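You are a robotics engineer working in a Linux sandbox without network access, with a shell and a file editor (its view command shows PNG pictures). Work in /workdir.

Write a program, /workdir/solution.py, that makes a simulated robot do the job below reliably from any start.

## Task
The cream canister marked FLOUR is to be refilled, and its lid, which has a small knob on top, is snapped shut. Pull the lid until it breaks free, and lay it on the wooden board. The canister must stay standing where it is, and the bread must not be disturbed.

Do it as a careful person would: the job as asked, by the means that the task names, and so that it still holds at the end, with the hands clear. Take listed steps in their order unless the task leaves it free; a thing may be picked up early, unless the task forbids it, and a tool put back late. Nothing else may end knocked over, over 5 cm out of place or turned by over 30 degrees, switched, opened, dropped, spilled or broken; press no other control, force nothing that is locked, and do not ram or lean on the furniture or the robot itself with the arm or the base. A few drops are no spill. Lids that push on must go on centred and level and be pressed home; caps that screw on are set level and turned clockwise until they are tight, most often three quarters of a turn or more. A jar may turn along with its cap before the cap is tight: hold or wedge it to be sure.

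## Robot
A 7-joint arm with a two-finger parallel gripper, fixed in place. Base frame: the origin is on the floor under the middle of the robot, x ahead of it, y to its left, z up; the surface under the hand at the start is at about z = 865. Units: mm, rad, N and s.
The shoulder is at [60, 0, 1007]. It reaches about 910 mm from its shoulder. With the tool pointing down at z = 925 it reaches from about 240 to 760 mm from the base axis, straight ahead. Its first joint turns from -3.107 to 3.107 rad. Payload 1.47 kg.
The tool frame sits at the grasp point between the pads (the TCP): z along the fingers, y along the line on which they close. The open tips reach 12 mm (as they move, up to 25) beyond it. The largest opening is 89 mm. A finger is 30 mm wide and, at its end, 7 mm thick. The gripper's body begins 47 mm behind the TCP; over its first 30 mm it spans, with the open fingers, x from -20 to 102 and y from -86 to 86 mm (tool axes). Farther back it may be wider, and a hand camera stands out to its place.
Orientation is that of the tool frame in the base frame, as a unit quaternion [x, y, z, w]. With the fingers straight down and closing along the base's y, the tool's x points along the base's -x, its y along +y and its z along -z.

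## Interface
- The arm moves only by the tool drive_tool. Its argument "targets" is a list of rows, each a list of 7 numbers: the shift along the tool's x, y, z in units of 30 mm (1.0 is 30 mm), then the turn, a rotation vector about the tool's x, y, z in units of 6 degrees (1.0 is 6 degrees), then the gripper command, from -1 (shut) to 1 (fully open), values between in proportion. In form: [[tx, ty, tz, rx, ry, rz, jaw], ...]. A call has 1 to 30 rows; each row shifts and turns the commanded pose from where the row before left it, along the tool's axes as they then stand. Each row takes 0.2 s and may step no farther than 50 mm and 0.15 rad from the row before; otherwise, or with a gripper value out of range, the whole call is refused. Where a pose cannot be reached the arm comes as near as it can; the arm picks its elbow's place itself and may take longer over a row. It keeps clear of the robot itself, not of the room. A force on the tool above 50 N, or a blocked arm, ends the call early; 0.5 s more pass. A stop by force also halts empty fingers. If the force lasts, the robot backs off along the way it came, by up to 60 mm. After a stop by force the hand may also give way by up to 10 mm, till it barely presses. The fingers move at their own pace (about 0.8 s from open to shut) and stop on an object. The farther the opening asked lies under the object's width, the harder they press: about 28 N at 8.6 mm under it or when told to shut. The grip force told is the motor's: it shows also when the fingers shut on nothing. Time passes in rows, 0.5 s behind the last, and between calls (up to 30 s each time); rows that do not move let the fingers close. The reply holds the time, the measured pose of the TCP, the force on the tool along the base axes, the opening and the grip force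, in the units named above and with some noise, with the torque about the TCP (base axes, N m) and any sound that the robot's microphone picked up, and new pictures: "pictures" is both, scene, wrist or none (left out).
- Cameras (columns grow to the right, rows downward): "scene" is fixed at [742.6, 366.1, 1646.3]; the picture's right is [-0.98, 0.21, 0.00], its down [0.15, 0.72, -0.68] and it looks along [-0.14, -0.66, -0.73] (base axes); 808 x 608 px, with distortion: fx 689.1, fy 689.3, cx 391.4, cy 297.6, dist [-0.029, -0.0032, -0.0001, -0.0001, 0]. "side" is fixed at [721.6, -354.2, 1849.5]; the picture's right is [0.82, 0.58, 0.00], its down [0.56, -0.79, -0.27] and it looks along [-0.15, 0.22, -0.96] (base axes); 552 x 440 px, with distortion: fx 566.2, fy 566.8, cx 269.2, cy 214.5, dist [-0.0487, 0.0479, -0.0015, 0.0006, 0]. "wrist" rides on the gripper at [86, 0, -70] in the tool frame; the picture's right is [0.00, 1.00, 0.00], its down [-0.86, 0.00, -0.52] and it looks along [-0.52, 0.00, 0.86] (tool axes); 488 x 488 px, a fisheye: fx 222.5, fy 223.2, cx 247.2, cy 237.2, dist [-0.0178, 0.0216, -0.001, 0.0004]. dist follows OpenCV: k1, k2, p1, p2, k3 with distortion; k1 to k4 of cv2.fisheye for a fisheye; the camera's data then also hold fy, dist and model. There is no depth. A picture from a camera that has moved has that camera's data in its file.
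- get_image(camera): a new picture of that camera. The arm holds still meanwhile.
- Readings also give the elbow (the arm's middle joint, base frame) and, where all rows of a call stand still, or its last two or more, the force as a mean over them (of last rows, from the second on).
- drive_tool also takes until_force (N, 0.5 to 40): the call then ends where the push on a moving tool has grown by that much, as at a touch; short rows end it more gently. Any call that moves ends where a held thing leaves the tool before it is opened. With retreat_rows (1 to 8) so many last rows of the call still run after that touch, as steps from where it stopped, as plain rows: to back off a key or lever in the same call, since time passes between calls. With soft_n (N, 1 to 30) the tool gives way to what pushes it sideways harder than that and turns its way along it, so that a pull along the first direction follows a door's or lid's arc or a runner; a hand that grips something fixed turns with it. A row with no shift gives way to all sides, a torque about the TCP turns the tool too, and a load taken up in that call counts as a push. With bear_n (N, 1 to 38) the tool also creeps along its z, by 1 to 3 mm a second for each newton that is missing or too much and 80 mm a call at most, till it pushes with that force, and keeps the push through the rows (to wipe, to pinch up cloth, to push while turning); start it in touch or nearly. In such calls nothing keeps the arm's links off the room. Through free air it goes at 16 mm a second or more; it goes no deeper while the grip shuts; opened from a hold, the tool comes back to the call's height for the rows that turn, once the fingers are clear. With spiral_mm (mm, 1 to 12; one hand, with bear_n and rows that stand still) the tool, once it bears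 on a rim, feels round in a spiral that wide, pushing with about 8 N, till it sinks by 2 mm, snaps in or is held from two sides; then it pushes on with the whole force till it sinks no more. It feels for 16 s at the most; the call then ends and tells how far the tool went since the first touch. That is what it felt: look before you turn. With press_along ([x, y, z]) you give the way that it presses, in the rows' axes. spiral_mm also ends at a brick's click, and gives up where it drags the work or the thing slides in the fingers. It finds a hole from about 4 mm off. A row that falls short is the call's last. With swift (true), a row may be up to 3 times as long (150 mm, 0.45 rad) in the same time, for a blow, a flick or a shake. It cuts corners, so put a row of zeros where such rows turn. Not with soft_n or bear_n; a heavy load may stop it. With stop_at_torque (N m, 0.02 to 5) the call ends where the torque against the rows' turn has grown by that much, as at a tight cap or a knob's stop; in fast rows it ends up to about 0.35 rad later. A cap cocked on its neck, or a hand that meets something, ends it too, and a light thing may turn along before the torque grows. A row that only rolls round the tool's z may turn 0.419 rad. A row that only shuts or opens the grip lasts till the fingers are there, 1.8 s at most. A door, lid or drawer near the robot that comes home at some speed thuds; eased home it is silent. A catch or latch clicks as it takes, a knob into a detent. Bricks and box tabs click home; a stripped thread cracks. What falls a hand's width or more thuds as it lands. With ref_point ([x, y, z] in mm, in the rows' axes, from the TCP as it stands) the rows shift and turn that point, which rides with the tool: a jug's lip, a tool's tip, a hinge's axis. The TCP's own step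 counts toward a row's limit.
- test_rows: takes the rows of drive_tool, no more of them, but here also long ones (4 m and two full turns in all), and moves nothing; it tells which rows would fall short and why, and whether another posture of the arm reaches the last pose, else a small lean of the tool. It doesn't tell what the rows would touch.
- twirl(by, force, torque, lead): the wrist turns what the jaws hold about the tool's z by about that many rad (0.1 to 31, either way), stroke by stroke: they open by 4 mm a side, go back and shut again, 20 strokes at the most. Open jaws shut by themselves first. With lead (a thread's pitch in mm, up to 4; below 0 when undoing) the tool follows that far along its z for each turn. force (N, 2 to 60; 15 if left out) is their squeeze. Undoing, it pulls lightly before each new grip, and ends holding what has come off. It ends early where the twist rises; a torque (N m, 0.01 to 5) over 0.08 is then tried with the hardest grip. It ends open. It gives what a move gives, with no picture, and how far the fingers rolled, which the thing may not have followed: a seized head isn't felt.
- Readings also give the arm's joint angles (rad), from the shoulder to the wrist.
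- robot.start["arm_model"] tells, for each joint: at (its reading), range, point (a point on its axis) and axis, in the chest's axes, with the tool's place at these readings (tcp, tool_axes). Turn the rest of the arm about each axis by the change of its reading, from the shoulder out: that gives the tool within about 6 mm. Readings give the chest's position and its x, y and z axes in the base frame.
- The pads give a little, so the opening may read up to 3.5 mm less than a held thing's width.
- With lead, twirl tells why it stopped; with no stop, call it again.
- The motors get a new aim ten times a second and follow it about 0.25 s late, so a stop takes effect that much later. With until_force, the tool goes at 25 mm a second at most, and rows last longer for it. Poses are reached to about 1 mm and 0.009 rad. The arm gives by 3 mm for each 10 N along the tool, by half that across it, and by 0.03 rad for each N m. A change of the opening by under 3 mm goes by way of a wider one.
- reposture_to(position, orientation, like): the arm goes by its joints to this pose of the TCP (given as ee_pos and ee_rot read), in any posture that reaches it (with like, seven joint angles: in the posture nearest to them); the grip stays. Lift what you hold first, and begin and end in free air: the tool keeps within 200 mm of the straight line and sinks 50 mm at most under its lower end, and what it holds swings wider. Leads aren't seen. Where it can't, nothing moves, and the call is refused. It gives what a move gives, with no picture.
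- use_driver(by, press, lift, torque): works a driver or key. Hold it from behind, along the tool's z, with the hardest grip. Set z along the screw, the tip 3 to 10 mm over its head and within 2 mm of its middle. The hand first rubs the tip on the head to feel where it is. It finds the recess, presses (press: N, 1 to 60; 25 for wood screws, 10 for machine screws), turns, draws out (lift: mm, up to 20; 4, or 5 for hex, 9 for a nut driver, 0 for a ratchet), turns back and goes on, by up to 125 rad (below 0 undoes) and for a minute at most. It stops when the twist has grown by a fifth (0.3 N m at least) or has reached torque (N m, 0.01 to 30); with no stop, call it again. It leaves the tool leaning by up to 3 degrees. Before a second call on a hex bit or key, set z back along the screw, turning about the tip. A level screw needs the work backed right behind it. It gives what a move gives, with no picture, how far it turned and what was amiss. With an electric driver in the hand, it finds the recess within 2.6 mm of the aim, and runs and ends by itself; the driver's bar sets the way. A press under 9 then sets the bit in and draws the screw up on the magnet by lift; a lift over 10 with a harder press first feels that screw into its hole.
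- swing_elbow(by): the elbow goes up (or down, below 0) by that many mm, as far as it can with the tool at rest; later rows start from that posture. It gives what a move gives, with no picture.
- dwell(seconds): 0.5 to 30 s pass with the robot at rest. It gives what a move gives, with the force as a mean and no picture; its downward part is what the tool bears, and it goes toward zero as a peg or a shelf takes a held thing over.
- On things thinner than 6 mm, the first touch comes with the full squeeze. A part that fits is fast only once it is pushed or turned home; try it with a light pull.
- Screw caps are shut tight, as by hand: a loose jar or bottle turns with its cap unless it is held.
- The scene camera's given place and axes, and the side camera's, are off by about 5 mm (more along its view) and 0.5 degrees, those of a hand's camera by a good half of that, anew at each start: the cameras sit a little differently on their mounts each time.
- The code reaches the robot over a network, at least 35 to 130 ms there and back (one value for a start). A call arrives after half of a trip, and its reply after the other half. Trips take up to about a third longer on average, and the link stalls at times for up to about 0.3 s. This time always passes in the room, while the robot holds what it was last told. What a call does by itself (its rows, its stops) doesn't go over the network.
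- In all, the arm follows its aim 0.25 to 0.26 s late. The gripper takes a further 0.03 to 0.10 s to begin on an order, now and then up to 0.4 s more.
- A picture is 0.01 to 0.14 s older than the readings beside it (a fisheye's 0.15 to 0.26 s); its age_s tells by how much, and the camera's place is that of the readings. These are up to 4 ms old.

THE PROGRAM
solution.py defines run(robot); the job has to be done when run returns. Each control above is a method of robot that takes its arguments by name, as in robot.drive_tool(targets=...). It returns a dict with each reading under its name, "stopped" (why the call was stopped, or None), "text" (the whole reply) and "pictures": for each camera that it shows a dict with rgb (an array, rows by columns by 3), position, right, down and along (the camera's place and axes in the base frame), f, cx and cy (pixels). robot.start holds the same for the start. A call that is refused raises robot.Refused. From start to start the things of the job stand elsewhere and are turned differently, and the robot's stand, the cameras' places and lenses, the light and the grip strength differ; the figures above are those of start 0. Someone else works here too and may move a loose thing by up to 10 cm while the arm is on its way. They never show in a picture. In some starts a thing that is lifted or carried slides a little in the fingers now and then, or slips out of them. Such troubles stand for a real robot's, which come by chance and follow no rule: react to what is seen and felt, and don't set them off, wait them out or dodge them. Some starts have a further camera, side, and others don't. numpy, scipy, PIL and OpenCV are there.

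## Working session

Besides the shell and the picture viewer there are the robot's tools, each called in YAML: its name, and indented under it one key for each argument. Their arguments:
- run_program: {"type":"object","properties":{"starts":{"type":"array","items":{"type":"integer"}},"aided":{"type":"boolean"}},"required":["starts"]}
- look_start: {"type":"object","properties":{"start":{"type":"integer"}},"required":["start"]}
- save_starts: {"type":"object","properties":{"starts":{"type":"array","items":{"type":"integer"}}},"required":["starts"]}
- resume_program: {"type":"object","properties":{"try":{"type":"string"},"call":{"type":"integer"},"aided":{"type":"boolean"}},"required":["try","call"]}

Start 0 reads:
time_s: 0.0
ee_pos: [350.8, -208.1, 1153.0]
ee_rot: [0.0, 1.0, 0.001, 0.001]
force: [0.7, 0.4, 0.3]
ft_torque: [-0.01, 0.0, -0.02]
finger_gap: 88.8
finger_force: 0.0
joint angles: [-0.639, -0.363, 0.012, 1.868, 0.007, 1.637, 2.513]
elbow: [15.9, 33.0, 1300.7]
chest position: [-0.2, 0.1, 1006.9]
chest axes: [[1.0, -0.0002, 0.0], [0.0002, 1.0, 0.0], [0.0, 0.0, 1.0]]
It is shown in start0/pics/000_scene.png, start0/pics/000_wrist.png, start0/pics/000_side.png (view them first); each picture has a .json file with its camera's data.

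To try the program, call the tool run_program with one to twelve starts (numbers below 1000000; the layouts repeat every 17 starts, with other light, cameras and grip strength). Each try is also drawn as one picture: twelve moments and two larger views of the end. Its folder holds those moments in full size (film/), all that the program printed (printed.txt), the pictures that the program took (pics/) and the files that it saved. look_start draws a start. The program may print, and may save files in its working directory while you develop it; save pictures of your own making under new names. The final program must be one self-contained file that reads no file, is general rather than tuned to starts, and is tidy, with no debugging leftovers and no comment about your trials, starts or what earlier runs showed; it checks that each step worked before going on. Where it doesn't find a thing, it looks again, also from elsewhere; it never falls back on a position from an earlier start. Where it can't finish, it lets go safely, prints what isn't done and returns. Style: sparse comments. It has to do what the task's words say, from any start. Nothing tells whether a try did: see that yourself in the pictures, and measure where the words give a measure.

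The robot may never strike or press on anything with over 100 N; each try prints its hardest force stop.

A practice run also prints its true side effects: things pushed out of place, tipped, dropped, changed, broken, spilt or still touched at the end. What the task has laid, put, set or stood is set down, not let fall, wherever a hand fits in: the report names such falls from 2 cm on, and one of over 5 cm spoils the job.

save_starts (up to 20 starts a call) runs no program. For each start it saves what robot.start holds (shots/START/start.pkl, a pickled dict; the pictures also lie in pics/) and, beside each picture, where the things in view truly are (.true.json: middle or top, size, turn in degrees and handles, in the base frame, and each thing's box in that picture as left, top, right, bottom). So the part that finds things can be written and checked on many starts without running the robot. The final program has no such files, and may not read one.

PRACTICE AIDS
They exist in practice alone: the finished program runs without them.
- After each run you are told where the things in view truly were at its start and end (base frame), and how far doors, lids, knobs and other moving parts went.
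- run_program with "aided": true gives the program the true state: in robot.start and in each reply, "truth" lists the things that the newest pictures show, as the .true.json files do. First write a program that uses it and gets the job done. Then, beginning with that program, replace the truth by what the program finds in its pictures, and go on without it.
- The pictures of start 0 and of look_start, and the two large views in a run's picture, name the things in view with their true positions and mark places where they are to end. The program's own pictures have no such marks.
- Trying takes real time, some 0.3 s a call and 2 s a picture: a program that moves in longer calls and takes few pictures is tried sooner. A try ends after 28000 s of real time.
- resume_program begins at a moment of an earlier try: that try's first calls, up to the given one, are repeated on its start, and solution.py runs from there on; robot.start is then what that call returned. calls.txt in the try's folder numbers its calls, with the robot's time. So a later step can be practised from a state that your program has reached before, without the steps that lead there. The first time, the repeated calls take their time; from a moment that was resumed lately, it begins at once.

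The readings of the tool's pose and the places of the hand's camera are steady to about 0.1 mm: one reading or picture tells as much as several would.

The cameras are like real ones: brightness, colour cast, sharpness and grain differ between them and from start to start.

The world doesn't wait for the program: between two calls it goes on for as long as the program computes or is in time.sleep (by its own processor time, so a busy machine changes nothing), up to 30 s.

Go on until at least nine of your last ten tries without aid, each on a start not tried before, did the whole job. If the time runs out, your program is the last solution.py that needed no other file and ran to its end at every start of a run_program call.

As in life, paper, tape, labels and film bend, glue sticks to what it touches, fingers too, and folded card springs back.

```bash
cd /workdir; ls -laR . | head -50; cat start0/pics/*.json; nproc; python3 -V; pip list 2>/dev/null | head -50
```

```text
.:
total 16
drwxr-xr-x  4 agent agent 4096 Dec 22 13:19 .
drwxr-xr-x 22 root  root  4096 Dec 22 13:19 ..
drwxr-xr-x  2 agent agent 4096 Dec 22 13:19 pics
drwxr-xr-x  3 agent agent 4096 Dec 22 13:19 start0

./pics:
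total 8
drwxr-xr-x 2 agent agent 4096 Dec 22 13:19 .
drwxr-xr-x 4 agent agent 4096 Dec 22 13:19 ..

./start0:
total 12
drwxr-xr-x 3 agent agent 4096 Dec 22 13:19 .
drwxr-xr-x 4 agent agent 4096 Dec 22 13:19 ..
drwxr-xr-x 2 agent agent 4096 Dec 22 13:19 pics

./start0/pics:
total 1036
drwxr-xr-x 2 agent agent   4096 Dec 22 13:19 .
drwxr-xr-x 3 agent agent   4096 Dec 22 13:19 ..
-rw-r--r-- 1 agent agent    275 Jan  1  1970 000_scene.json
-rw-r--r-- 1 agent agent 501975 Jan  1  1970 000_scene.png
-rw-r--r-- 1 agent agent    272 Jan  1  1970 000_side.json
-rw-r--r-- 1 agent agent 286181 Jan  1  1970 000_side.png
-rw-r--r-- 1 agent agent    269 Jan  1  1970 000_wrist.json
-rw-r--r-- 1 agent agent 246704 Jan  1  1970 000_wrist.png
{"position": [742.6, 366.1, 1646.3], "right": [-0.9778, 0.2095, 0.0], "down": [0.1537, 0.7173, -0.6796], "along": [-0.1424, -0.6646, -0.7336], "f": 689.1, "cx": 391.4, "cy": 297.6, "fy": 689.3, "dist": [-0.029, -0.0032, -0.0001, -0.0001, 0], "model": "radial", "age_s": 0.02}{"position": [721.6, -354.2, 1849.5], "right": [0.8168, 0.577, 0.0], "down": [0.556, -0.787, -0.2674], "along": [-0.1543, 0.2184, -0.9636], "f": 566.2, "cx": 269.2, "cy": 214.5, "fy": 566.8, "dist": [-0.0487, 0.0479, -0.0015, 0.0006, 0], "model": "radial", "age_s": 0.042}{"position": [265.2, -208.2, 1222.7], "right": [0.0002, 1.0, 0.0014], "down": [0.8568, -0.0008, 0.5157], "along": [0.5157, 0.001, -0.8568], "f": 222.5, "cx": 247.2, "cy": 237.2, "fy": 223.2, "dist": [-0.0178, 0.0216, -0.001, 0.0004], "model": "fisheye", "age_s": 0.183}2
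Python 3.13.15
```

View /workdir/start0/pics/000_scene.png

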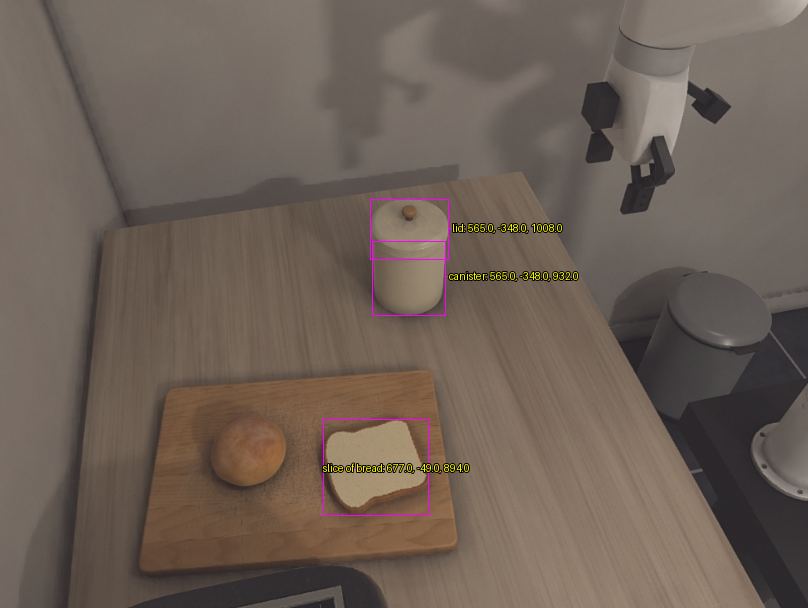

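View /workdir/start0/pics/000_wrist.png

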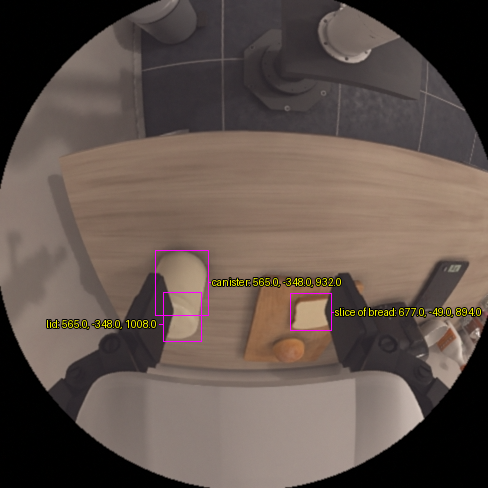

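View /workdir/start0/pics/000_side.png

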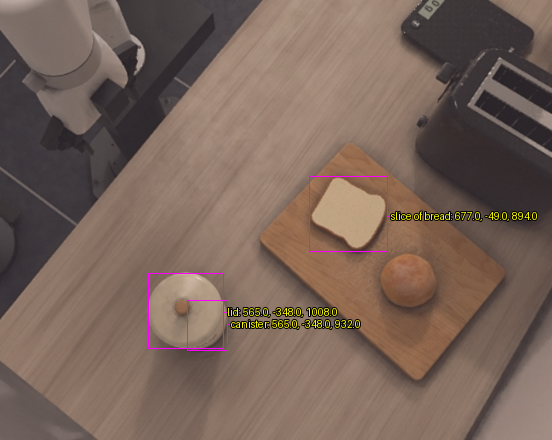

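save_starts:
  starts: [0,1,2,3,4,5,6,7,8,9,10,11,12,13,14,15,16]

```text
shots/0: start.pkl, pics/000_scene.true.json, pics/000_wrist.true.json, pics/000_side.true.json
shots/1: start.pkl, pics/000_scene.true.json, pics/000_wrist.true.json, pics/000_side.true.json
shots/2: start.pkl, pics/000_scene.true.json, pics/000_wrist.true.json, pics/000_side.true.json
shots/3: start.pkl, pics/000_scene.true.json, pics/000_wrist.true.json, pics/000_side.true.json
shots/4: start.pkl, pics/000_scene.true.json, pics/000_wrist.true.json, pics/000_side.true.json
shots/5: start.pkl, pics/000_scene.true.json, pics/000_wrist.true.json, pics/000_side.true.json
shots/6: start.pkl, pics/000_scene.true.json, pics/000_wrist.true.json, pics/000_side.true.json
shots/7: start.pkl, pics/000_scene.true.json, pics/000_wrist.true.json, pics/000_side.true.json
shots/8: start.pkl, pics/000_scene.true.json, pics/000_wrist.true.json, pics/000_side.true.json
shots/9: start.pkl, pics/000_scene.true.json, pics/000_wrist.true.json, pics/000_side.true.json
shots/10: start.pkl, pics/000_scene.true.json, pics/000_wrist.true.json, pics/000_side.true.json
shots/11: start.pkl, pics/000_scene.true.json, pics/000_wrist.true.json, pics/000_side.true.json
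shots/12: start.pkl, pics/000_scene.true.json, pics/000_wrist.true.json, pics/000_side.true.json
shots/13: start.pkl, pics/000_scene.true.json, pics/000_wrist.true.json, pics/000_side.true.json
shots/14: start.pkl, pics/000_scene.true.json, pics/000_wrist.true.json, pics/000_side.true.json
shots/15: start.pkl, pics/000_scene.true.json, pics/000_wrist.true.json, pics/000_side.true.json
shots/16: start.pkl, pics/000_scene.true.json, pics/000_wrist.true.json, pics/000_side.true.json
```

```bash
cd /workdir; ls -R shots/0 shots/1; cat shots/0/pics/*.true.json; python3 -c "
import pickle
d=pickle.load(open('shots/0/start.pkl','rb'))
for k,v in d.items():
    if k=='pictures':
        for c,p in v.items(): print(c,{a:(b if a!='rgb' else b.shape) for a,b in p.items()})
    else: print(k,v)
import cv2,scipy,numpy; print(cv2.__version__,scipy.__version__,numpy.__version__)
"
```

```text
shots/0:
pics
start.pkl

shots/0/pics:
000_scene.json
000_scene.png
000_scene.true.json
000_side.json
000_side.png
000_side.true.json
000_wrist.json
000_wrist.png
000_wrist.true.json

shots/1:
pics
start.pkl

shots/1/pics:
000_scene.json
000_scene.png
000_scene.true.json
000_side.json
000_side.png
000_side.true.json
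000_wrist.json
000_wrist.png
000_wrist.true.json
{"time_s": 0.0, "things": [{"name": "canister", "centre": [565.0, -348.0, 932.0], "size": [106.0, 106.0, 135.0], "yaw": 58.0, "tilt": 0, "foot_top_z": [865.0, 1000.0], "box": [372, 241, 445, 315]}, {"name": "board", "top": [766.0, -77.0, 887.0], "size": [331.0, 225.0], "yaw": -7.0}, {"name": "lid", "centre": [565.0, -348.0, 1008.0], "size": [112.0, 112.0, 44.0], "yaw": 58.0, "tilt": 0, "foot_top_z": [986.0, 1030.0], "handles": [[565.0, -348.0, 1025.0]], "box": [370, 199, 448, 259]}, {"name": "slice of bread", "centre": [677.0, -49.0, 894.0], "corners": [[730.0, -91.0, 894.0], [722.0, 2.0, 894.0], [621.0, -10.0, 898.0], [630.0, -99.0, 897.0]], "top_z": 900.0, "box": [323, 419, 428, 515]}]}{"time_s": 0.0, "things": [{"name": "canister", "centre": [565.0, -348.0, 932.0], "size": [106.0, 106.0, 135.0], "yaw": 58.0, "tilt": 0, "foot_top_z": [865.0, 1000.0], "box": [187, 300, 227, 350]}, {"name": "board", "top": [766.0, -77.0, 887.0], "size": [331.0, 225.0], "yaw": -7.0}, {"name": "lid", "centre": [565.0, -348.0, 1008.0], "size": [112.0, 112.0, 44.0], "yaw": 58.0, "tilt": 0, "foot_top_z": [986.0, 1030.0], "handles": [[565.0, -348.0, 1025.0]], "box": [148, 273, 223, 348]}, {"name": "slice of bread", "centre": [677.0, -49.0, 894.0], "corners": [[730.0, -91.0, 894.0], [722.0, 2.0, 894.0], [621.0, -10.0, 898.0], [630.0, -99.0, 897.0]], "top_z": 900.0, "box": [309, 176, 387, 251]}]}{"time_s": 0.0, "things": [{"name": "canister", "centre": [565.0, -348.0, 932.0], "size": [106.0, 106.0, 135.0], "yaw": 58.0, "tilt": 0, "foot_top_z": [865.0, 1000.0], "box": [155, 250, 208, 315]}, {"name": "board", "top": [766.0, -77.0, 887.0], "size": [331.0, 225.0], "yaw": -7.0}, {"name": "lid", "centre": [565.0, -348.0, 1008.0], "size": [112.0, 112.0,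 44.0], "yaw": 58.0, "tilt": 0, "foot_top_z": [986.0, 1030.0], "handles": [[565.0, -348.0, 1025.0]], "box": [163, 292, 201, 341]}, {"name": "slice of bread", "centre": [677.0, -49.0, 894.0], "corners": [[730.0, -91.0, 894.0], [722.0, 2.0, 894.0], [621.0, -10.0, 898.0], [630.0, -99.0, 897.0]], "top_z": 900.0, "box": [290, 293, 331, 330]}]}stopped None
text time_s: 0.0
ee_pos: [350.8, -208.1, 1153.0]
ee_rot: [0.0, 1.0, 0.001, 0.001]
force: [0.7, 0.4, 0.3]
ft_torque: [-0.01, 0.0, -0.02]
finger_gap: 88.8
finger_force: 0.0
joint angles: [-0.639, -0.363, 0.012, 1.868, 0.007, 1.637, 2.513]
elbow: [15.9, 33.0, 1300.7]
chest position: [-0.2, 0.1, 1006.9]
chest axes: [[1.0, -0.0002, 0.0], [0.0002, 1.0, 0.0], [0.0, 0.0, 1.0]]
time_s 0.0
ee_pos [350.8, -208.1, 1153.0]
ee_rot [0.0, 1.0, 0.001, 0.001]
force [0.7, 0.4, 0.3]
ft_torque [-0.01, 0.0, -0.02]
finger_gap 88.8
finger_force 0.0
joint angles [-0.639, -0.363, 0.012, 1.868, 0.007, 1.637, 2.513]
elbow [15.9, 33.0, 1300.7]
chest position [-0.2, 0.1, 1006.9]
chest axes [[1.0, -0.0002, 0.0], [0.0002, 1.0, 0.0], [0.0, 0.0, 1.0]]
scene {'position': array([ 742.6,  366.1, 1646.3]), 'right': array([-0.9778,  0.2095,  0.    ]), 'down': array([ 0.1537,  0.7173, -0.6796]), 'along': array([-0.1424, -0.6646, -0.7336]), 'f': 689.1, 'cx': 391.4, 'cy': 297.6, 'fy': 689.3, 'dist': array([-0.029 , -0.0032, -0.0001, -0.0001,  0.    ]), 'model': 'radial', 'age_s': 0.02, 'rgb': (608, 808, 3)}
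wrist {'position': array([ 265.2, -208.2, 1222.7]), 'right': array([2.0e-04, 1.0e+00, 1.4e-03]), 'down': array([ 8.568e-01, -8.000e-04,  5.157e-01]), 'along': array([ 0.5157,  0.001 , -0.8568]), 'f': 222.5, 'cx': 247.2, 'cy': 237.2, 'fy': 223.2, 'dist': array([-0.0178,  0.0216, -0.001 ,  0.0004]), 'model': 'fisheye', 'age_s': 0.183, 'rgb': (488, 488, 3)}
side {'position': array([ 721.6, -354.2, 1849.5]), 'right': array([0.8168, 0.577 , 0.    ]), 'down': array([ 0.556 , -0.787 , -0.2674]), 'along': array([-0.1543,  0.2184, -0.9636]), 'f': 566.2, 'cx': 269.2, 'cy': 214.5, 'fy': 566.8, 'dist': array([-0.0487,  0.0479, -0.0015,  0.0006,  0.    ]), 'model': 'radial', 'age_s': 0.042, 'rgb': (440, 552, 3)}
arm_model {'at': [-0.63949, -0.3632, 0.01292, 1.86698, 0.00698, 1.63764, 2.51397], 'range': [[-3.05433, 3.05433], [-2.02458, 2.05949], [-3.05433, 3.05433], [-0.05236, 3.15905], [-3.05433, 3.05433], [-1.65806, 3.10669], [-3.05433, 3.05433]], 'point': [[60.0, 0.0, 0.0], [60.0, 0.0, 0.0], [-23.5, 62.1, 273.9], [16.3, 33.4, 292.5], [289.0, -163.9, 392.8], [289.0, -163.9, 392.8], [350.7, -208.3, 295.8]], 'axis': [[0.0, 0.0, 1.0], [0.5968, 0.8024, 0.0], [-0.285, 0.212, 0.9348], [0.5871, 0.8095, -0.0046], [0.8079, -0.5856, 0.0668], [0.5867, 0.8098, 0.0025], [0.0015, 0.002, -1.0]], 'slides': [False, False, False, False, False, False, False], 'tcp': [350.9, -208.0, 146.0], 'tool_axes': [[-1.0, -0.0006, -0.0015], [-0.0006, 1.0, 0.002], [0.0015, 0.002, -1.0]]}
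4.12.0 1.16.1 2.3.5
```

```bash
cd /workdir; mkdir -p dev; cat > dev/mont.py <<'E'
import pickle,sys,numpy as np,cv2
def mont(ims,cols,w,h):
    t=[]
    for n,im in ims:
        c=np.zeros((h,w,3),np.uint8)
        s=min(w/im.shape[1],h/im.shape[0])
        r=cv2.resize(im,None,fx=s,fy=s,interpolation=cv2.INTER_AREA)[:h,:w]
        c[:r.shape[0],:r.shape[1]]=r
        cv2.putText(c,str(n),(5,20),0,0.7,(255,255,0),2);t.append(c)
    while len(t)%cols:t.append(np.zeros((h,w,3),np.uint8))
    return np.vstack([np.hstack(t[i:i+cols]) for i in range(0,len(t),cols)])
if __name__=='__main__':
    D={s:pickle.load(open(f'shots/{s}/start.pkl','rb')) for s in range(17)}
    for cam in ['scene','wrist','side']:
        for j,r in enumerate([range(0,9),range(9,17)]):
            ims=[(s,D[s]['pictures'][cam]['rgb']) for s in r if cam in D[s]['pictures']]
            cv2.imwrite(f'dev/m_{cam}{j}.png',mont(ims,3,640 if cam!='wrist' else 488,480)[...,::-1])
    import json
    for s,d in D.items():
        print(s,d['ee_pos'],d['ee_rot'],{c:(p['rgb'].shape[:2],np.round(p['position'])) for c,p in d['pictures'].items()})
E
python3 dev/mont.py
```

```text
0 [350.8, -208.1, 1153.0] [0.0, 1.0, 0.001, 0.001] {'scene': ((608, 808), array([ 743.,  366., 1646.])), 'wrist': ((488, 488), array([ 265., -208., 1223.])), 'side': ((440, 552), array([ 722., -354., 1850.]))}
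1 [181.6, -346.9, 1215.4] [0.0, 1.0, 0.0, 0.0] {'scene': ((608, 808), array([ 963.,  417., 1688.])), 'wrist': ((488, 488), array([  95., -347., 1285.])), 'side': ((440, 552), array([ 720., -359., 1959.]))}
2 [382.5, -84.0, 1143.2] [0.0, 1.0, 0.0, 0.0] {'scene': ((608, 808), array([ 224., -514., 1552.])), 'wrist': ((488, 488), array([ 296.,  -84., 1213.])), 'side': ((440, 552), array([ 822.,   79., 1841.]))}
3 [388.6, -51.0, 1239.2] [0.0, 1.0, 0.0, 0.0] {'scene': ((608, 808), array([ 142., -597., 1619.])), 'wrist': ((488, 488), array([ 303.,  -50., 1309.])), 'side': ((440, 552), array([ 778., -486., 1860.]))}
4 [209.6, -334.8, 1232.6] [0.0, 1.0, 0.0, 0.0] {'scene': ((608, 808), array([ 923.,  610., 1559.])), 'wrist': ((488, 488), array([ 123., -334., 1302.])), 'side': ((440, 552), array([ 770., -328., 1941.]))}
5 [374.8, -62.9, 1157.3] [0.0, 1.0, 0.0, 0.0] {'scene': ((608, 808), array([-128., -563., 1923.])), 'wrist': ((488, 488), array([ 288.,  -63., 1227.])), 'side': ((440, 552), array([ 764.,   78., 1861.]))}
6 [116.1, -407.7, 1212.5] [0.0, 1.0, 0.0, 0.0] {'scene': ((608, 808), array([ 551.,  480., 1680.])), 'wrist': ((488, 488), array([  29., -407., 1282.])), 'side': ((440, 552), array([ 551.,  -59., 1978.]))}
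7 [372.7, -241.8, 1199.5] [0.0, 1.0, 0.0, 0.0] {'scene': ((608, 808), array([ 622.,  387., 1695.])), 'wrist': ((488, 488), array([ 287., -241., 1269.])), 'side': ((440, 552), array([ 754., -370., 1819.]))}
8 [128.9, -370.1, 1225.2] [0.0, 1.0, -0.002, 0.0] {'scene': ((608, 808), array([ 820.,  197., 1765.])), 'wrist': ((488, 488), array([  43., -370., 1295.])), 'side': ((440, 552), array([ 449., -510., 1920.]))}
9 [349.3, -323.7, 1173.6] [0.0, 1.0, 0.0, 0.0] {'scene': ((608, 808), array([ 852.,  508., 1564.])), 'wrist': ((488, 488), array([ 263., -324., 1244.])), 'side': ((440, 552), array([ 648.,  -28., 1890.]))}
10 [338.1, -197.6, 1232.9] [0.0, 1.0, 0.0, 0.0] {'scene': ((608, 808), array([  82., -530., 1459.])), 'wrist': ((488, 488), array([ 252., -198., 1303.])), 'side': ((440, 552), array([ 810., -263., 1812.]))}
11 [448.6, -192.2, 1179.8] [0.0, 1.0, 0.0, 0.0] {'scene': ((608, 808), array([ 725.,  358., 1640.])), 'wrist': ((488, 488), array([ 362., -192., 1250.])), 'side': ((440, 552), array([ 760., -289., 1813.]))}
12 [300.4, 111.6, 1186.3] [0.0, 1.0, 0.0, 0.0] {'scene': ((608, 808), array([ 902.,  502., 1561.])), 'wrist': ((488, 488), array([ 215.,  112., 1256.])), 'side': ((440, 552), array([ 702.,  -74., 1879.]))}
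13 [385.9, -67.6, 1216.7] [0.0, 1.0, 0.0, 0.0] {'scene': ((608, 808), array([ 699.,  728., 1749.])), 'wrist': ((488, 488), array([ 299.,  -68., 1286.])), 'side': ((440, 552), array([ 714., -233., 1865.]))}
14 [390.9, 25.3, 1211.8] [0.0, 1.0, 0.0, 0.0] {'scene': ((608, 808), array([  27., -440., 1507.])), 'wrist': ((488, 488), array([ 304.,   25., 1282.])), 'side': ((440, 552), array([ 780., -171., 1818.]))}
15 [378.0, -102.3, 1136.3] [0.0, 1.0, 0.0, 0.0] {'scene': ((608, 808), array([ 740.,  626., 1477.])), 'wrist': ((488, 488), array([ 292., -103., 1206.])), 'side': ((440, 552), array([ 685.,   79., 1832.]))}
16 [287.8, 140.6, 1188.7] [0.0, 1.0, 0.0, 0.0] {'scene': ((608, 808), array([ 738., -613., 1718.])), 'wrist': ((488, 488), array([ 201.,  140., 1259.])), 'side': ((440, 552), array([ 655.,  -28., 1912.]))}
```

View /workdir/dev/m_scene0.png

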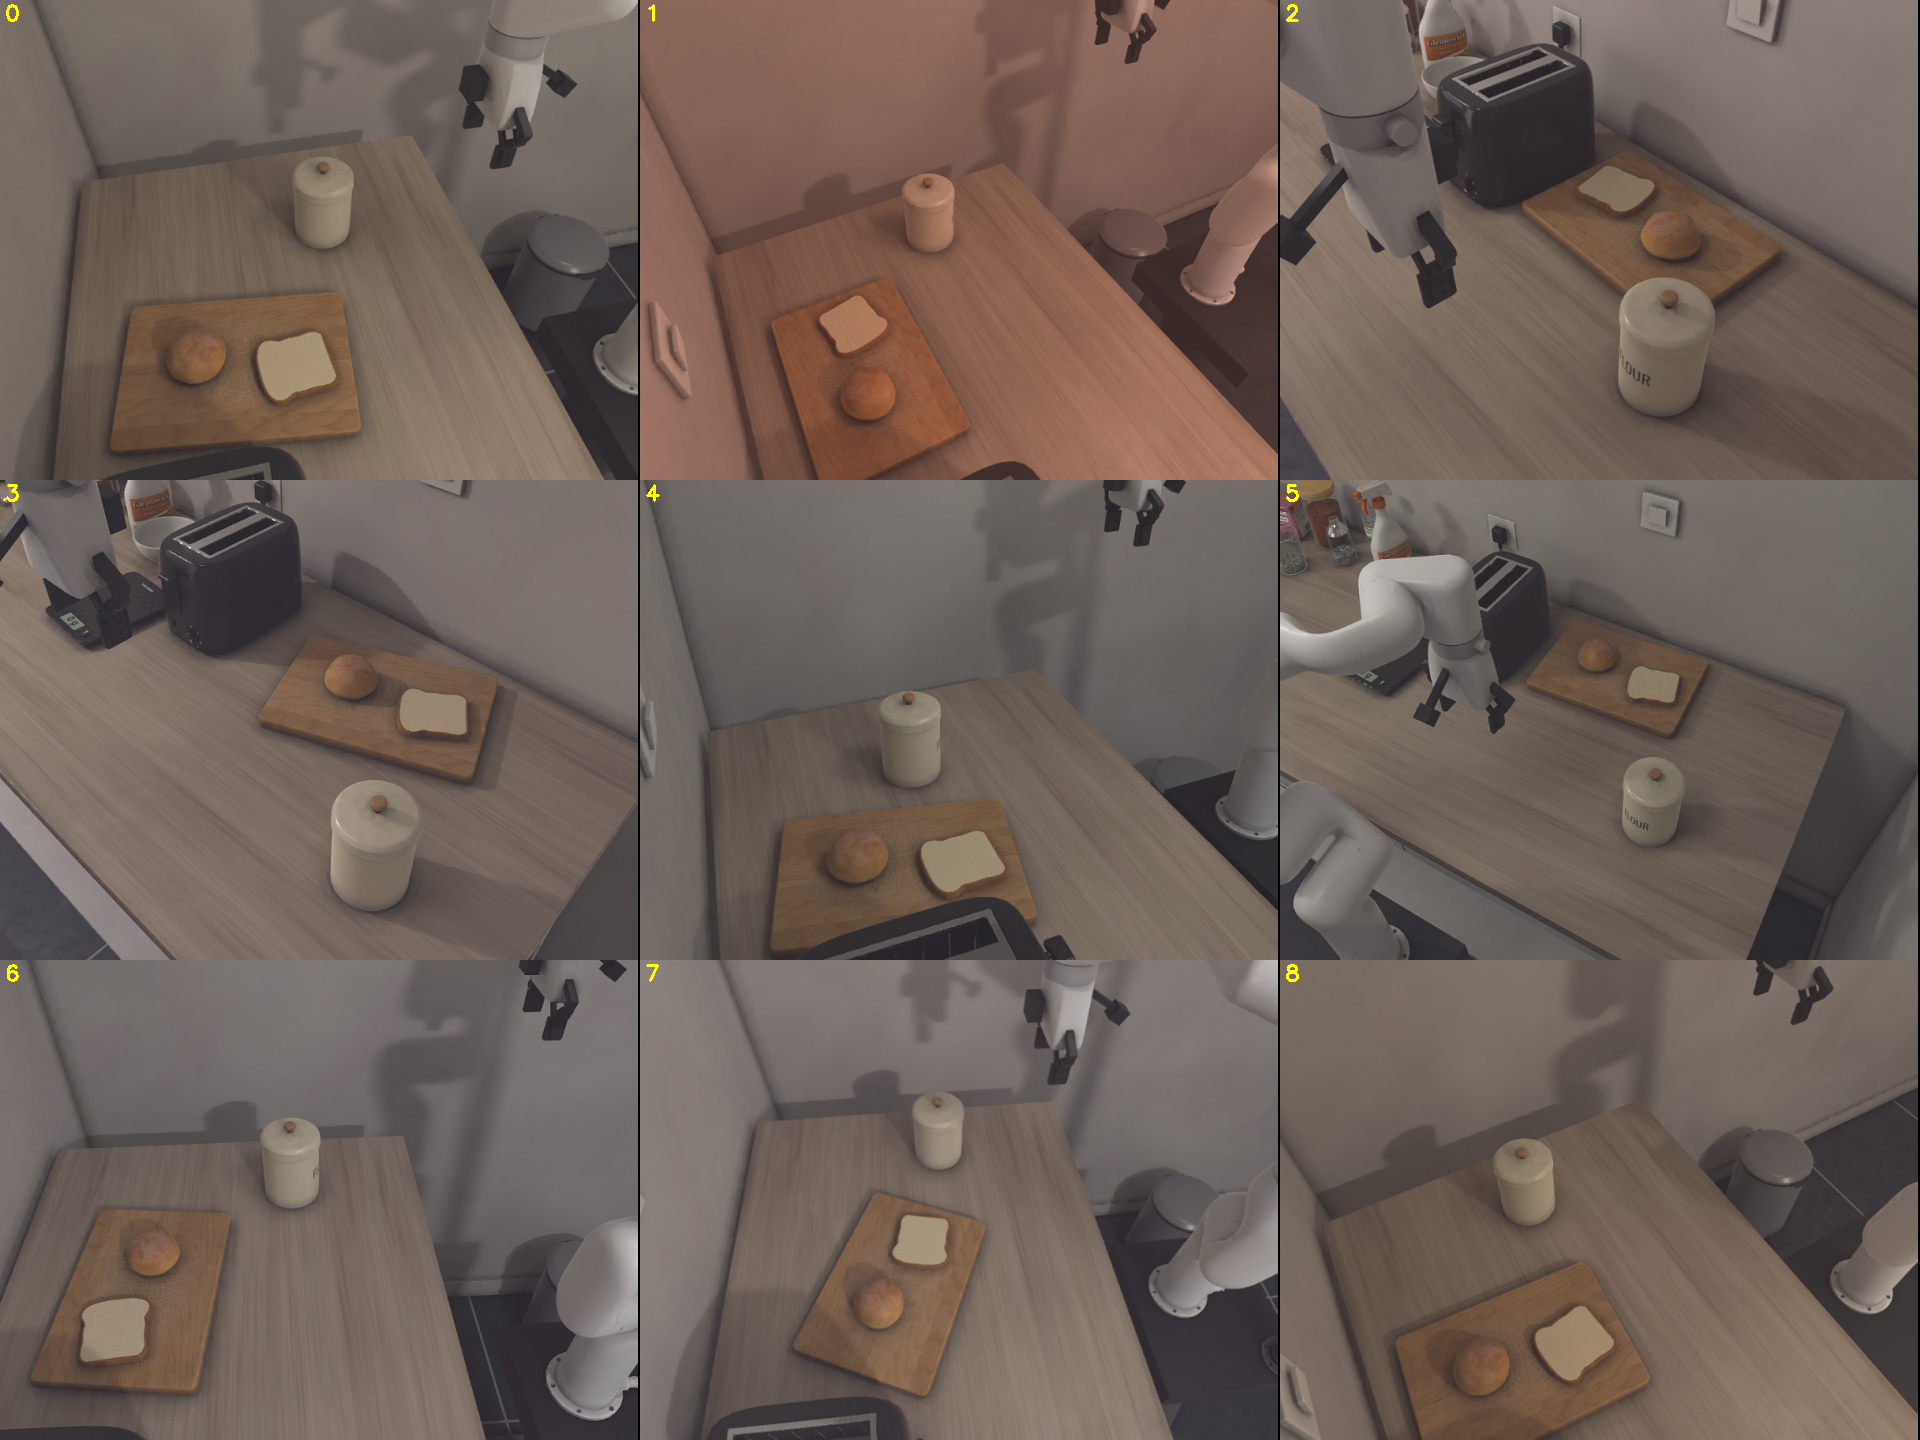

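View /workdir/dev/m_scene1.png

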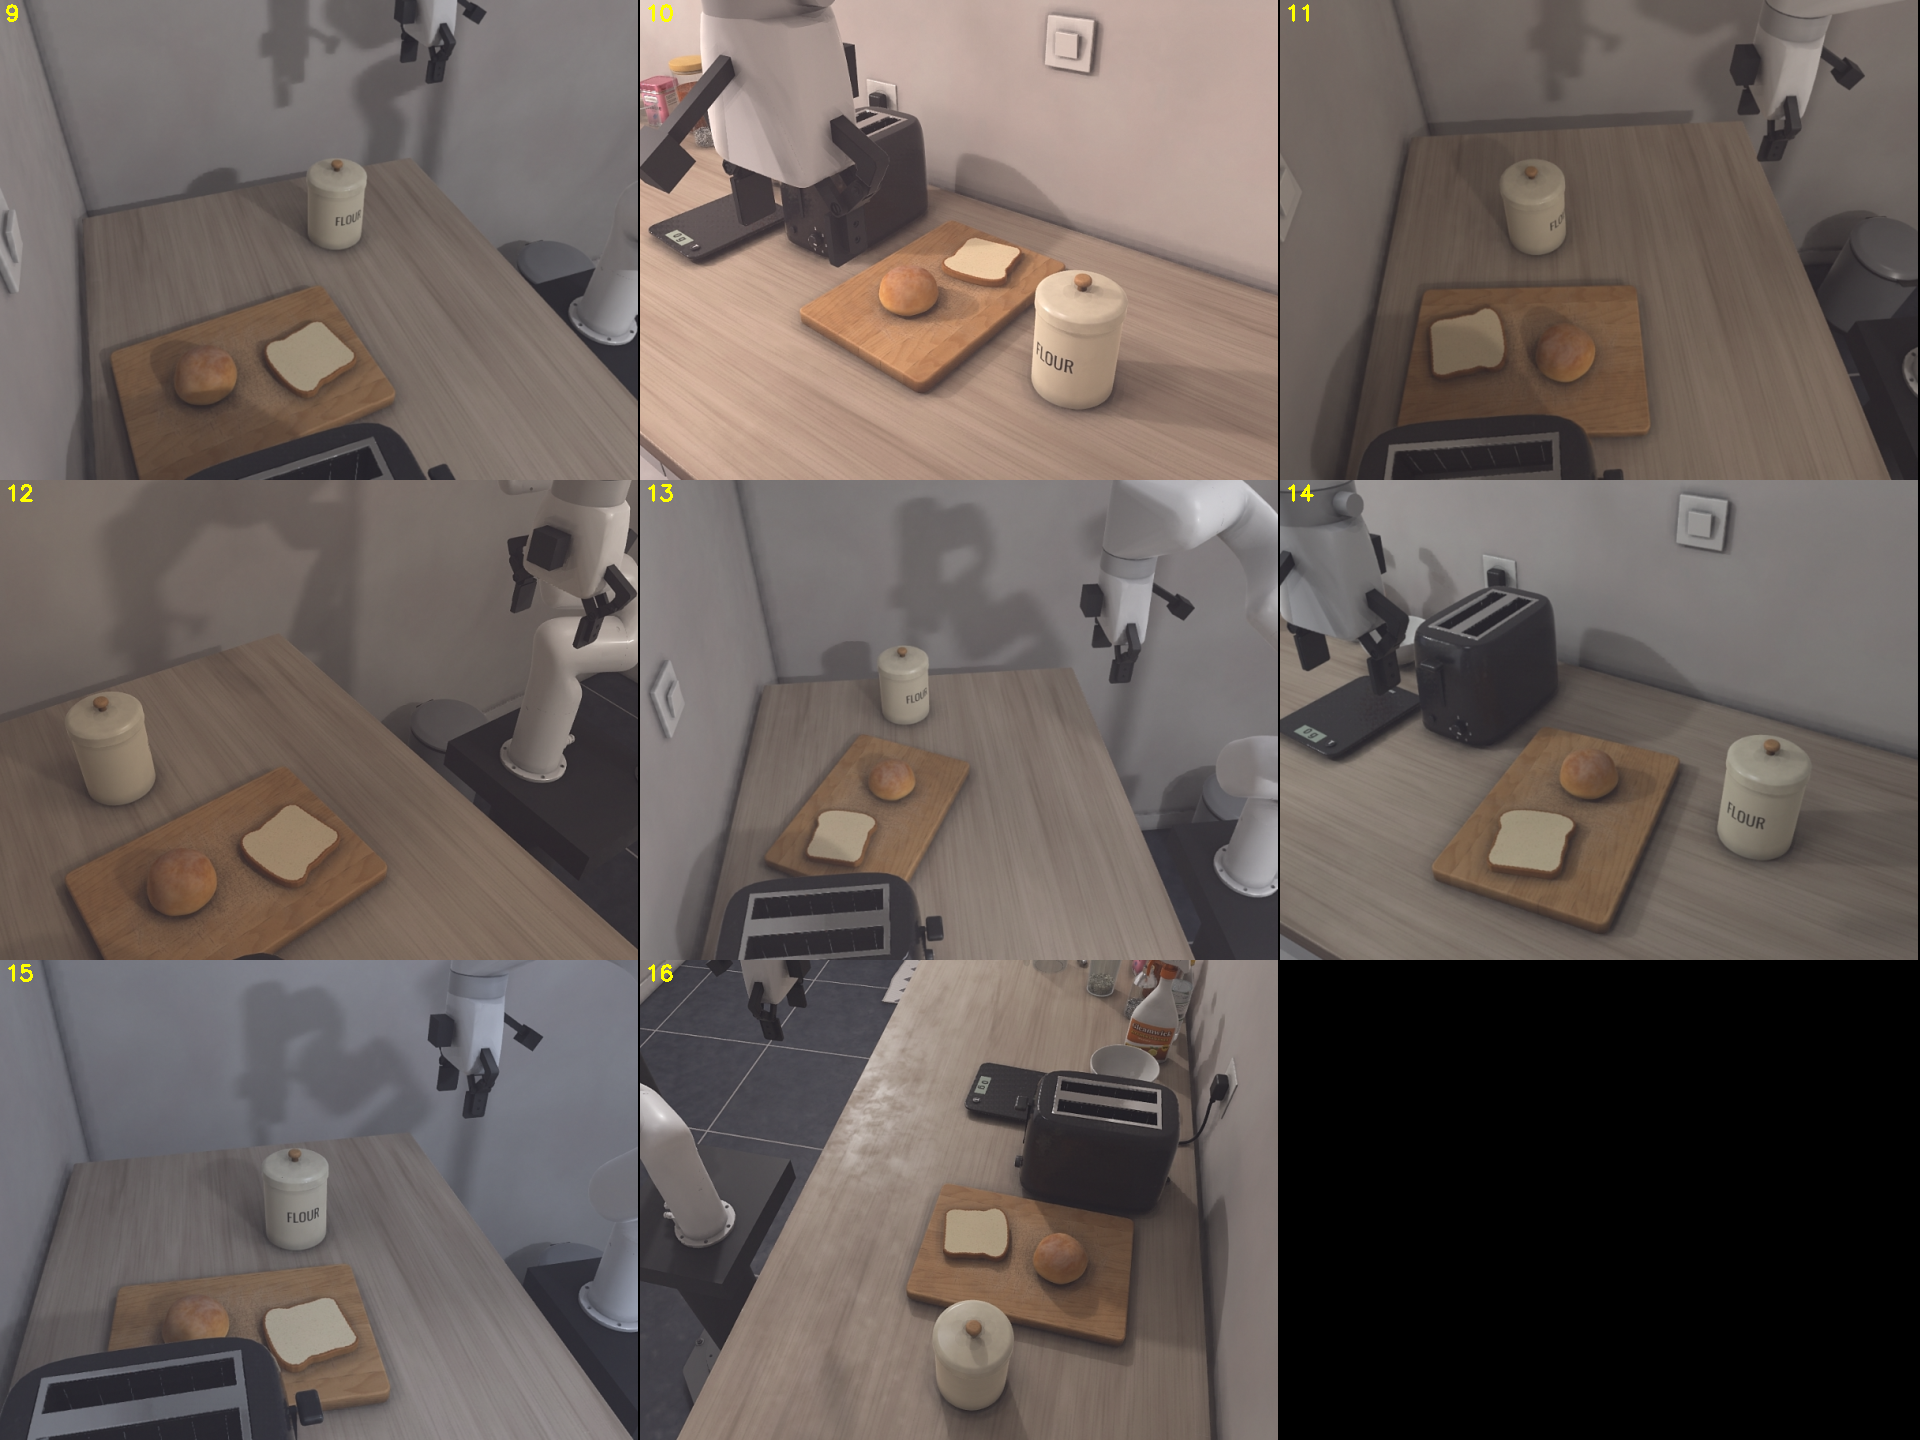

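View /workdir/dev/m_side0.png

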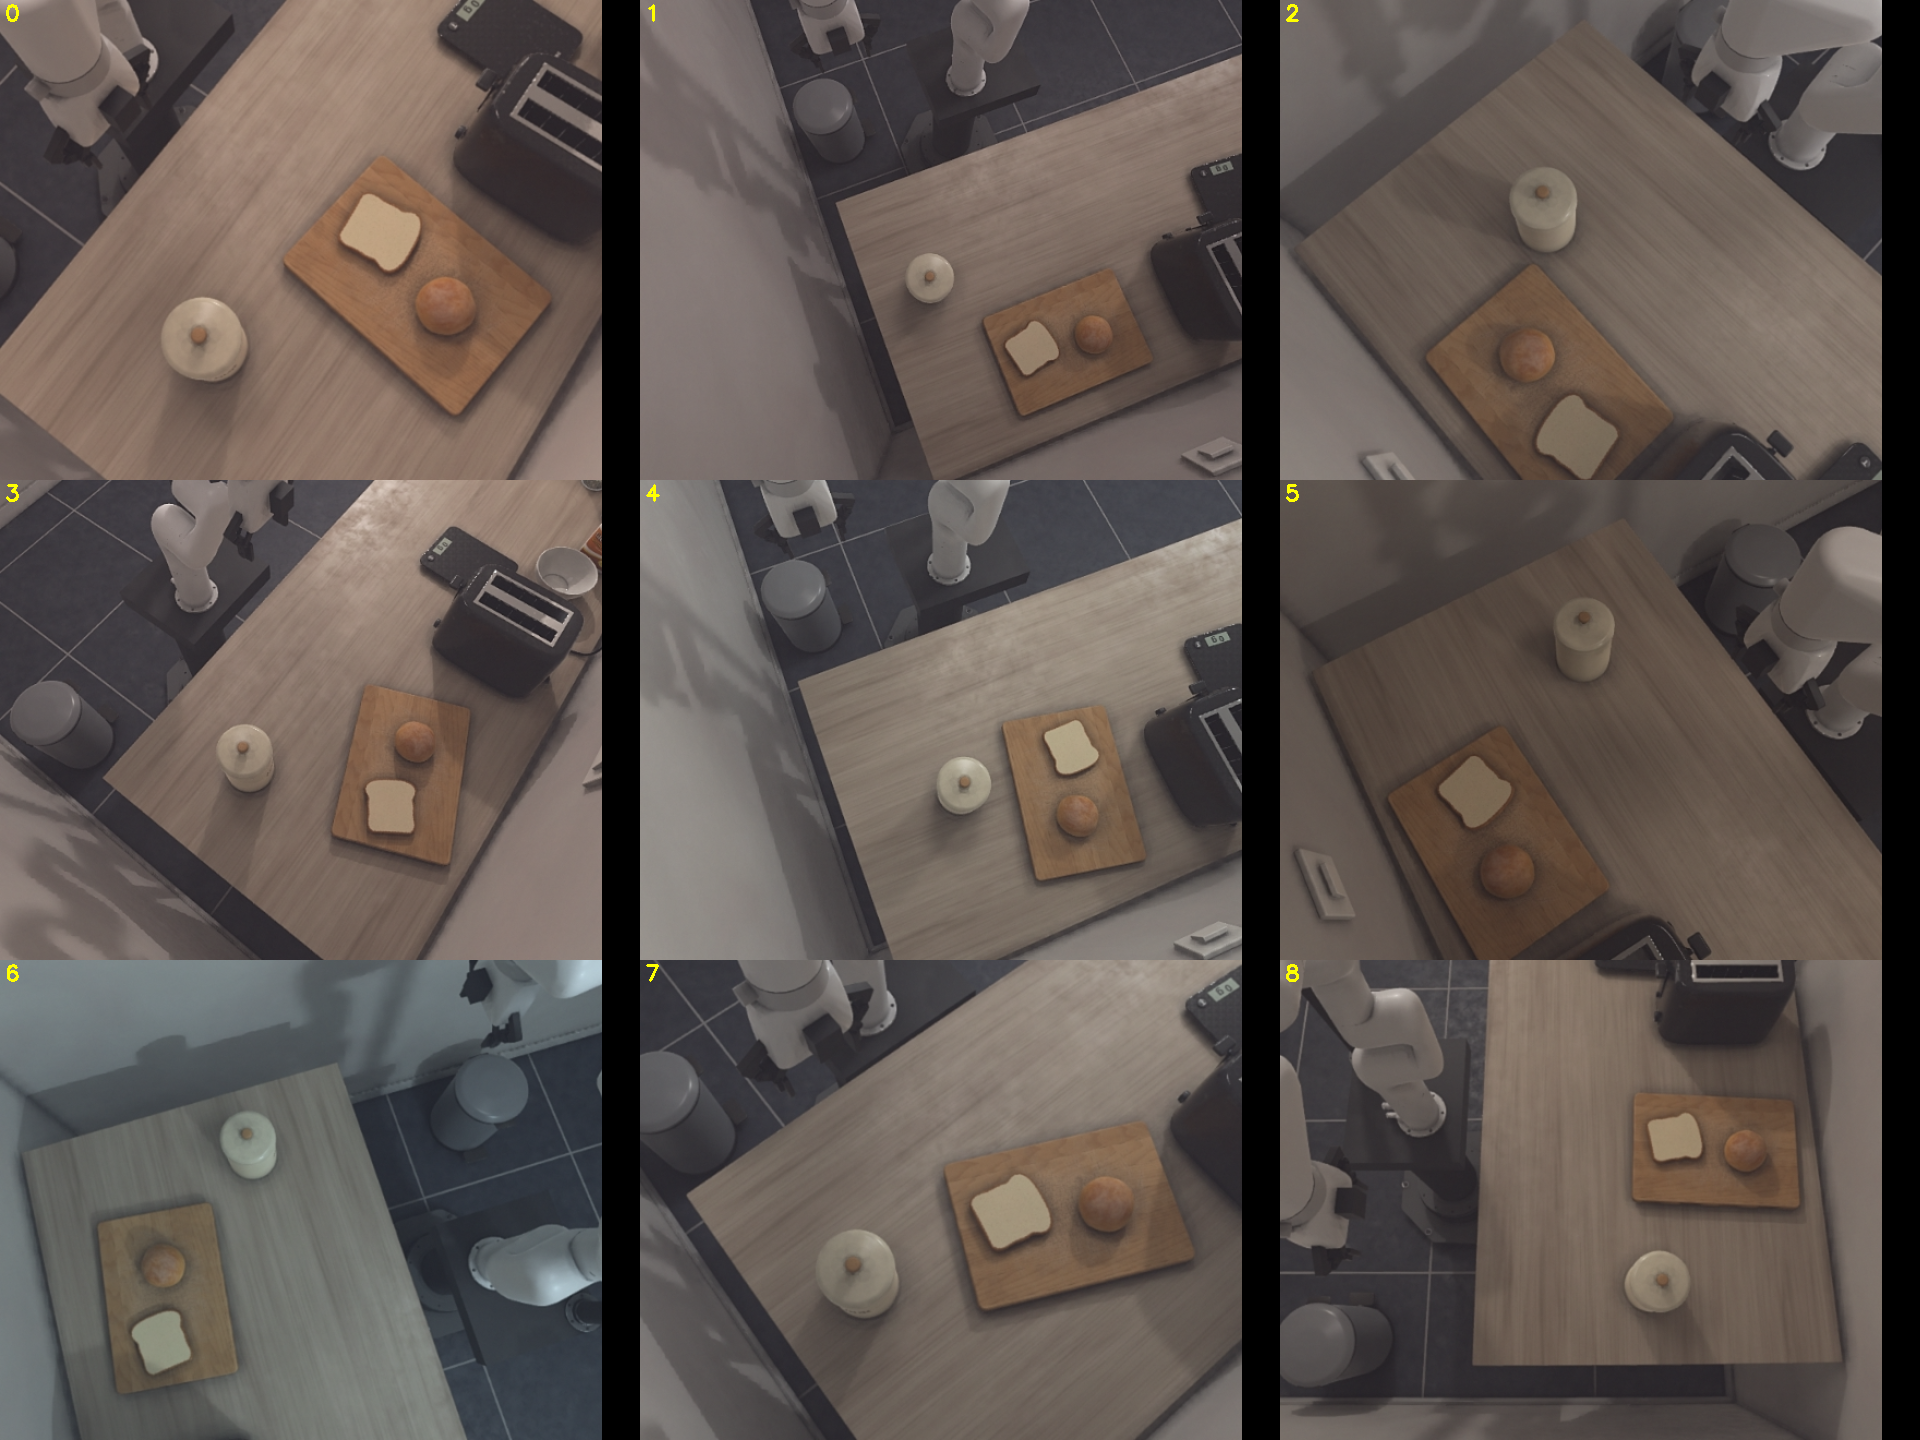

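```bash
cd /workdir; cat > dev/tr.py <<'E'
import json,glob
def truth(s):
    T={}
    for f in sorted(glob.glob(f'/workdir/shots/{s}/pics/*.true.json')):
        for t in json.load(open(f))['things']: T.setdefault(t['name'],t)
    return T
if __name__=='__main__':
  for s in range(17):
    T=truth(s)
    c,l,b=T['canister'],T['lid'],T['board']
    print(s,'can',c['centre'],c['size'],c['foot_top_z'],c['yaw'],'lid',l['size'],l['foot_top_z'],l['handles'][0][2],'board',b['top'],b['size'],b['yaw'],'bread',T.get('slice of bread',{}).get('centre'),[k for k in T if k not in('canister','lid','board','slice of bread')])
E
python3 dev/tr.py | sed 's/\.0//g'
```

```text
0 can [565, -348, 932] [106, 106, 135] [865, 1000] 58 lid [112, 112, 44] [986, 1030] 1025 board [766, -77, 887] [331, 225] -7 bread [677, -49, 894] []Traceback (most recent call last):
  File "/workdir/dev/tr.py", line 10, in <module>
    c,l,b=T['canister'],T['lid'],T['board']
                        ~^^^^^^^
KeyError: 'lid'
```

```bash
cd /workdir; for s in 1 2 3 4; do cat shots/$s/pics/000_scene.true.json; echo; done; cat > dev/tr.py <<'E'
import json,glob
def truth(s):
    T={}
    for f in sorted(glob.glob(f'/workdir/shots/{s}/pics/*.true.json')):
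        for t in json.load(open(f))['things']: T.setdefault(t['name'],t)
    return T
if __name__=='__main__':
  for s in range(17):
    T=truth(s)
    print(s,[(k,[v for a,v in t.items() if a not in('box','name','corners','tilt')]) for k,t in T.items()])
E
python3 dev/tr.py | sed 's/\.0//g'
```

```text
{"time_s": 0.0, "things": [{"name": "canister", "centre": [631.0, -338.0, 932.0], "size": [106.0, 106.0, 135.0], "yaw": -108.0, "tilt": 0, "foot_top_z": [865.0, 1000.0], "box": [334, 256, 397, 320]}, {"name": "board", "top": [888.0, -72.0, 887.0], "size": [331.0, 225.0], "yaw": 90.0}]}
{"time_s": 0.0, "things": [{"name": "canister", "centre": [618.0, -207.0, 932.0], "size": [106.0, 106.0, 135.0], "yaw": -93.0, "tilt": 0, "foot_top_z": [865.0, 1000.0], "box": [428, 416, 544, 527]}, {"name": "board", "top": [815.0, 9.0, 887.0], "size": [331.0, 225.0], "yaw": -91.0}, {"name": "lid", "centre": [618.0, -207.0, 1008.0], "size": [112.0, 112.0, 44.0], "yaw": -93.0, "tilt": 0, "foot_top_z": [986.0, 1030.0], "handles": [[618.0, -207.0, 1025.0]], "box": [429, 352, 552, 454]}]}
{"time_s": 0.0, "things": [{"name": "canister", "centre": [543.0, -334.0, 932.0], "size": [106.0, 106.0, 135.0], "yaw": 119.0, "tilt": 0, "foot_top_z": [865.0, 1000.0], "box": [418, 445, 528, 546]}, {"name": "board", "top": [820.0, -135.0, 887.0], "size": [331.0, 225.0], "yaw": 112.0}, {"name": "lid", "centre": [543.0, -334.0, 1008.0], "size": [112.0, 112.0, 44.0], "yaw": 119.0, "tilt": 0, "foot_top_z": [986.0, 1030.0], "handles": [[543.0, -334.0, 1025.0]], "box": [419, 380, 536, 483]}]}
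{"time_s": 0.0, "things": [{"name": "canister", "centre": [684.0, -231.0, 932.0], "size": [106.0, 106.0, 135.0], "yaw": -104.0, "tilt": 0, "foot_top_z": [865.0, 1000.0], "box": [304, 304, 380, 390]}, {"name": "board", "top": [776.0, 4.0, 887.0], "size": [331.0, 225.0], "yaw": -12.0}]}
0 [('canister', [[565, -348, 932], [106, 106, 135], 58, [865, 1000]]), ('board', [[766, -77, 887], [331, 225], -7]), ('lid', [[565, -348, 1008], [112, 112, 44], 58, [986, 1030], [[565, -348, 1025]]]), ('slice of bread', [[677, -49, 894], 900])]
1 [('canister', [[631, -338, 932], [106, 106, 135], -108, [865, 1000]]), ('board', [[888, -72, 887], [331, 225], 90])]
2 [('canister', [[618, -207, 932], [106, 106, 135], -93, [865, 1000]]), ('board', [[815, 9, 887], [331, 225], -91]), ('lid', [[618, -207, 1008], [112, 112, 44], -93, [986, 1030], [[618, -207, 1025]]])]
3 [('canister', [[543, -334, 932], [106, 106, 135], 119, [865, 1000]]), ('board', [[820, -135, 887], [331, 225], 112]), ('lid', [[543, -334, 1008], [112, 112, 44], 119, [986, 1030], [[543, -334, 1025]]])]
4 [('canister', [[684, -231, 932], [106, 106, 135], -104, [865, 1000]]), ('board', [[776, 4, 887], [331, 225], -12])]
5 [('canister', [[501, -342, 932], [106, 106, 135], -101, [865, 1000]]), ('board', [[823, -106, 887], [331, 225], 93]), ('lid', [[501, -342, 1008], [112, 112, 44], -101, [986, 1030], [[501, -342, 1025]]])]
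6 [('canister', [[541, -388, 932], [106, 106, 135], -99, [865, 1000]]), ('board', [[800, -146, 887], [331, 225], -96])]
7 [('canister', [[554, -350, 932], [106, 106, 135], 38, [865, 1000]]), ('board', [[665, -20, 887], [331, 225], 65]), ('lid', [[554, -350, 1008], [112, 112, 44], 38, [986, 1030], [[554, -350, 1025]]]), ('slice of bread', [[611, -96, 894], 900])]
8 [('canister', [[605, -442, 932], [106, 106, 135], 59, [865, 1000]]), ('board', [[759, -148, 887], [331, 225], -3])]
9 [('canister', [[519, -286, 932], [106, 106, 135], -170, [865, 1000]]), ('board', [[767, 4, 887], [331, 225], 6]), ('lid', [[519, -286, 1008], [112, 112, 44], -170, [986, 1030], [[519, -286, 1025]]])]
10 [('canister', [[679, -275, 932], [106, 106, 135], -97, [865, 1000]]), ('board', [[727, -19, 887], [331, 225], 177]), ('lid', [[679, -275, 1008], [112, 112, 44], -97, [986, 1030], [[679, -275, 1025]]])]
11 [('canister', [[767, -297, 932], [106, 106, 135], -121, [865, 1000]]), ('board', [[788, -37, 887], [331, 225], 177]), ('lid', [[767, -297, 1008], [112, 112, 44], -121, [986, 1030], [[767, -297, 1025]]]), ('bread roll', [[728, -26, 910], 941])]
12 [('canister', [[781, -239, 932], [106, 106, 135], -86, [865, 1000]]), ('board', [[722, 21, 887], [331, 225], 4]), ('slice of bread', [[630, 30, 894], 900])]
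13 [('canister', [[706, -416, 932], [106, 106, 135], -146, [865, 1000]]), ('board', [[775, -104, 887], [331, 225], -117])]
14 [('canister', [[731, -334, 932], [106, 106, 135], -100, [865, 1000]]), ('board', [[631, -81, 887], [331, 225], 7]), ('slice of bread', [[538, -77, 894], 900]), ('wooden board', [[631, -81, 876], [360, 250, 22], 7, [865, 887]]), ('bread roll', [[692, -81, 910], 941])]
15 [('canister', [[617, -171, 932], [106, 106, 135], -174, [865, 1000]]), ('board', [[735, 70, 887], [331, 225], -2]), ('lid', [[617, -171, 1008], [112, 112, 44], -174, [986, 1030], [[617, -171, 1025]]]), ('slice of bread', [[644, 90, 894], 900])]
16 [('canister', [[686, -258, 932], [106, 106, 135], 178, [865, 1000]]), ('board', [[735, -30, 887], [331, 225], -2])]
```

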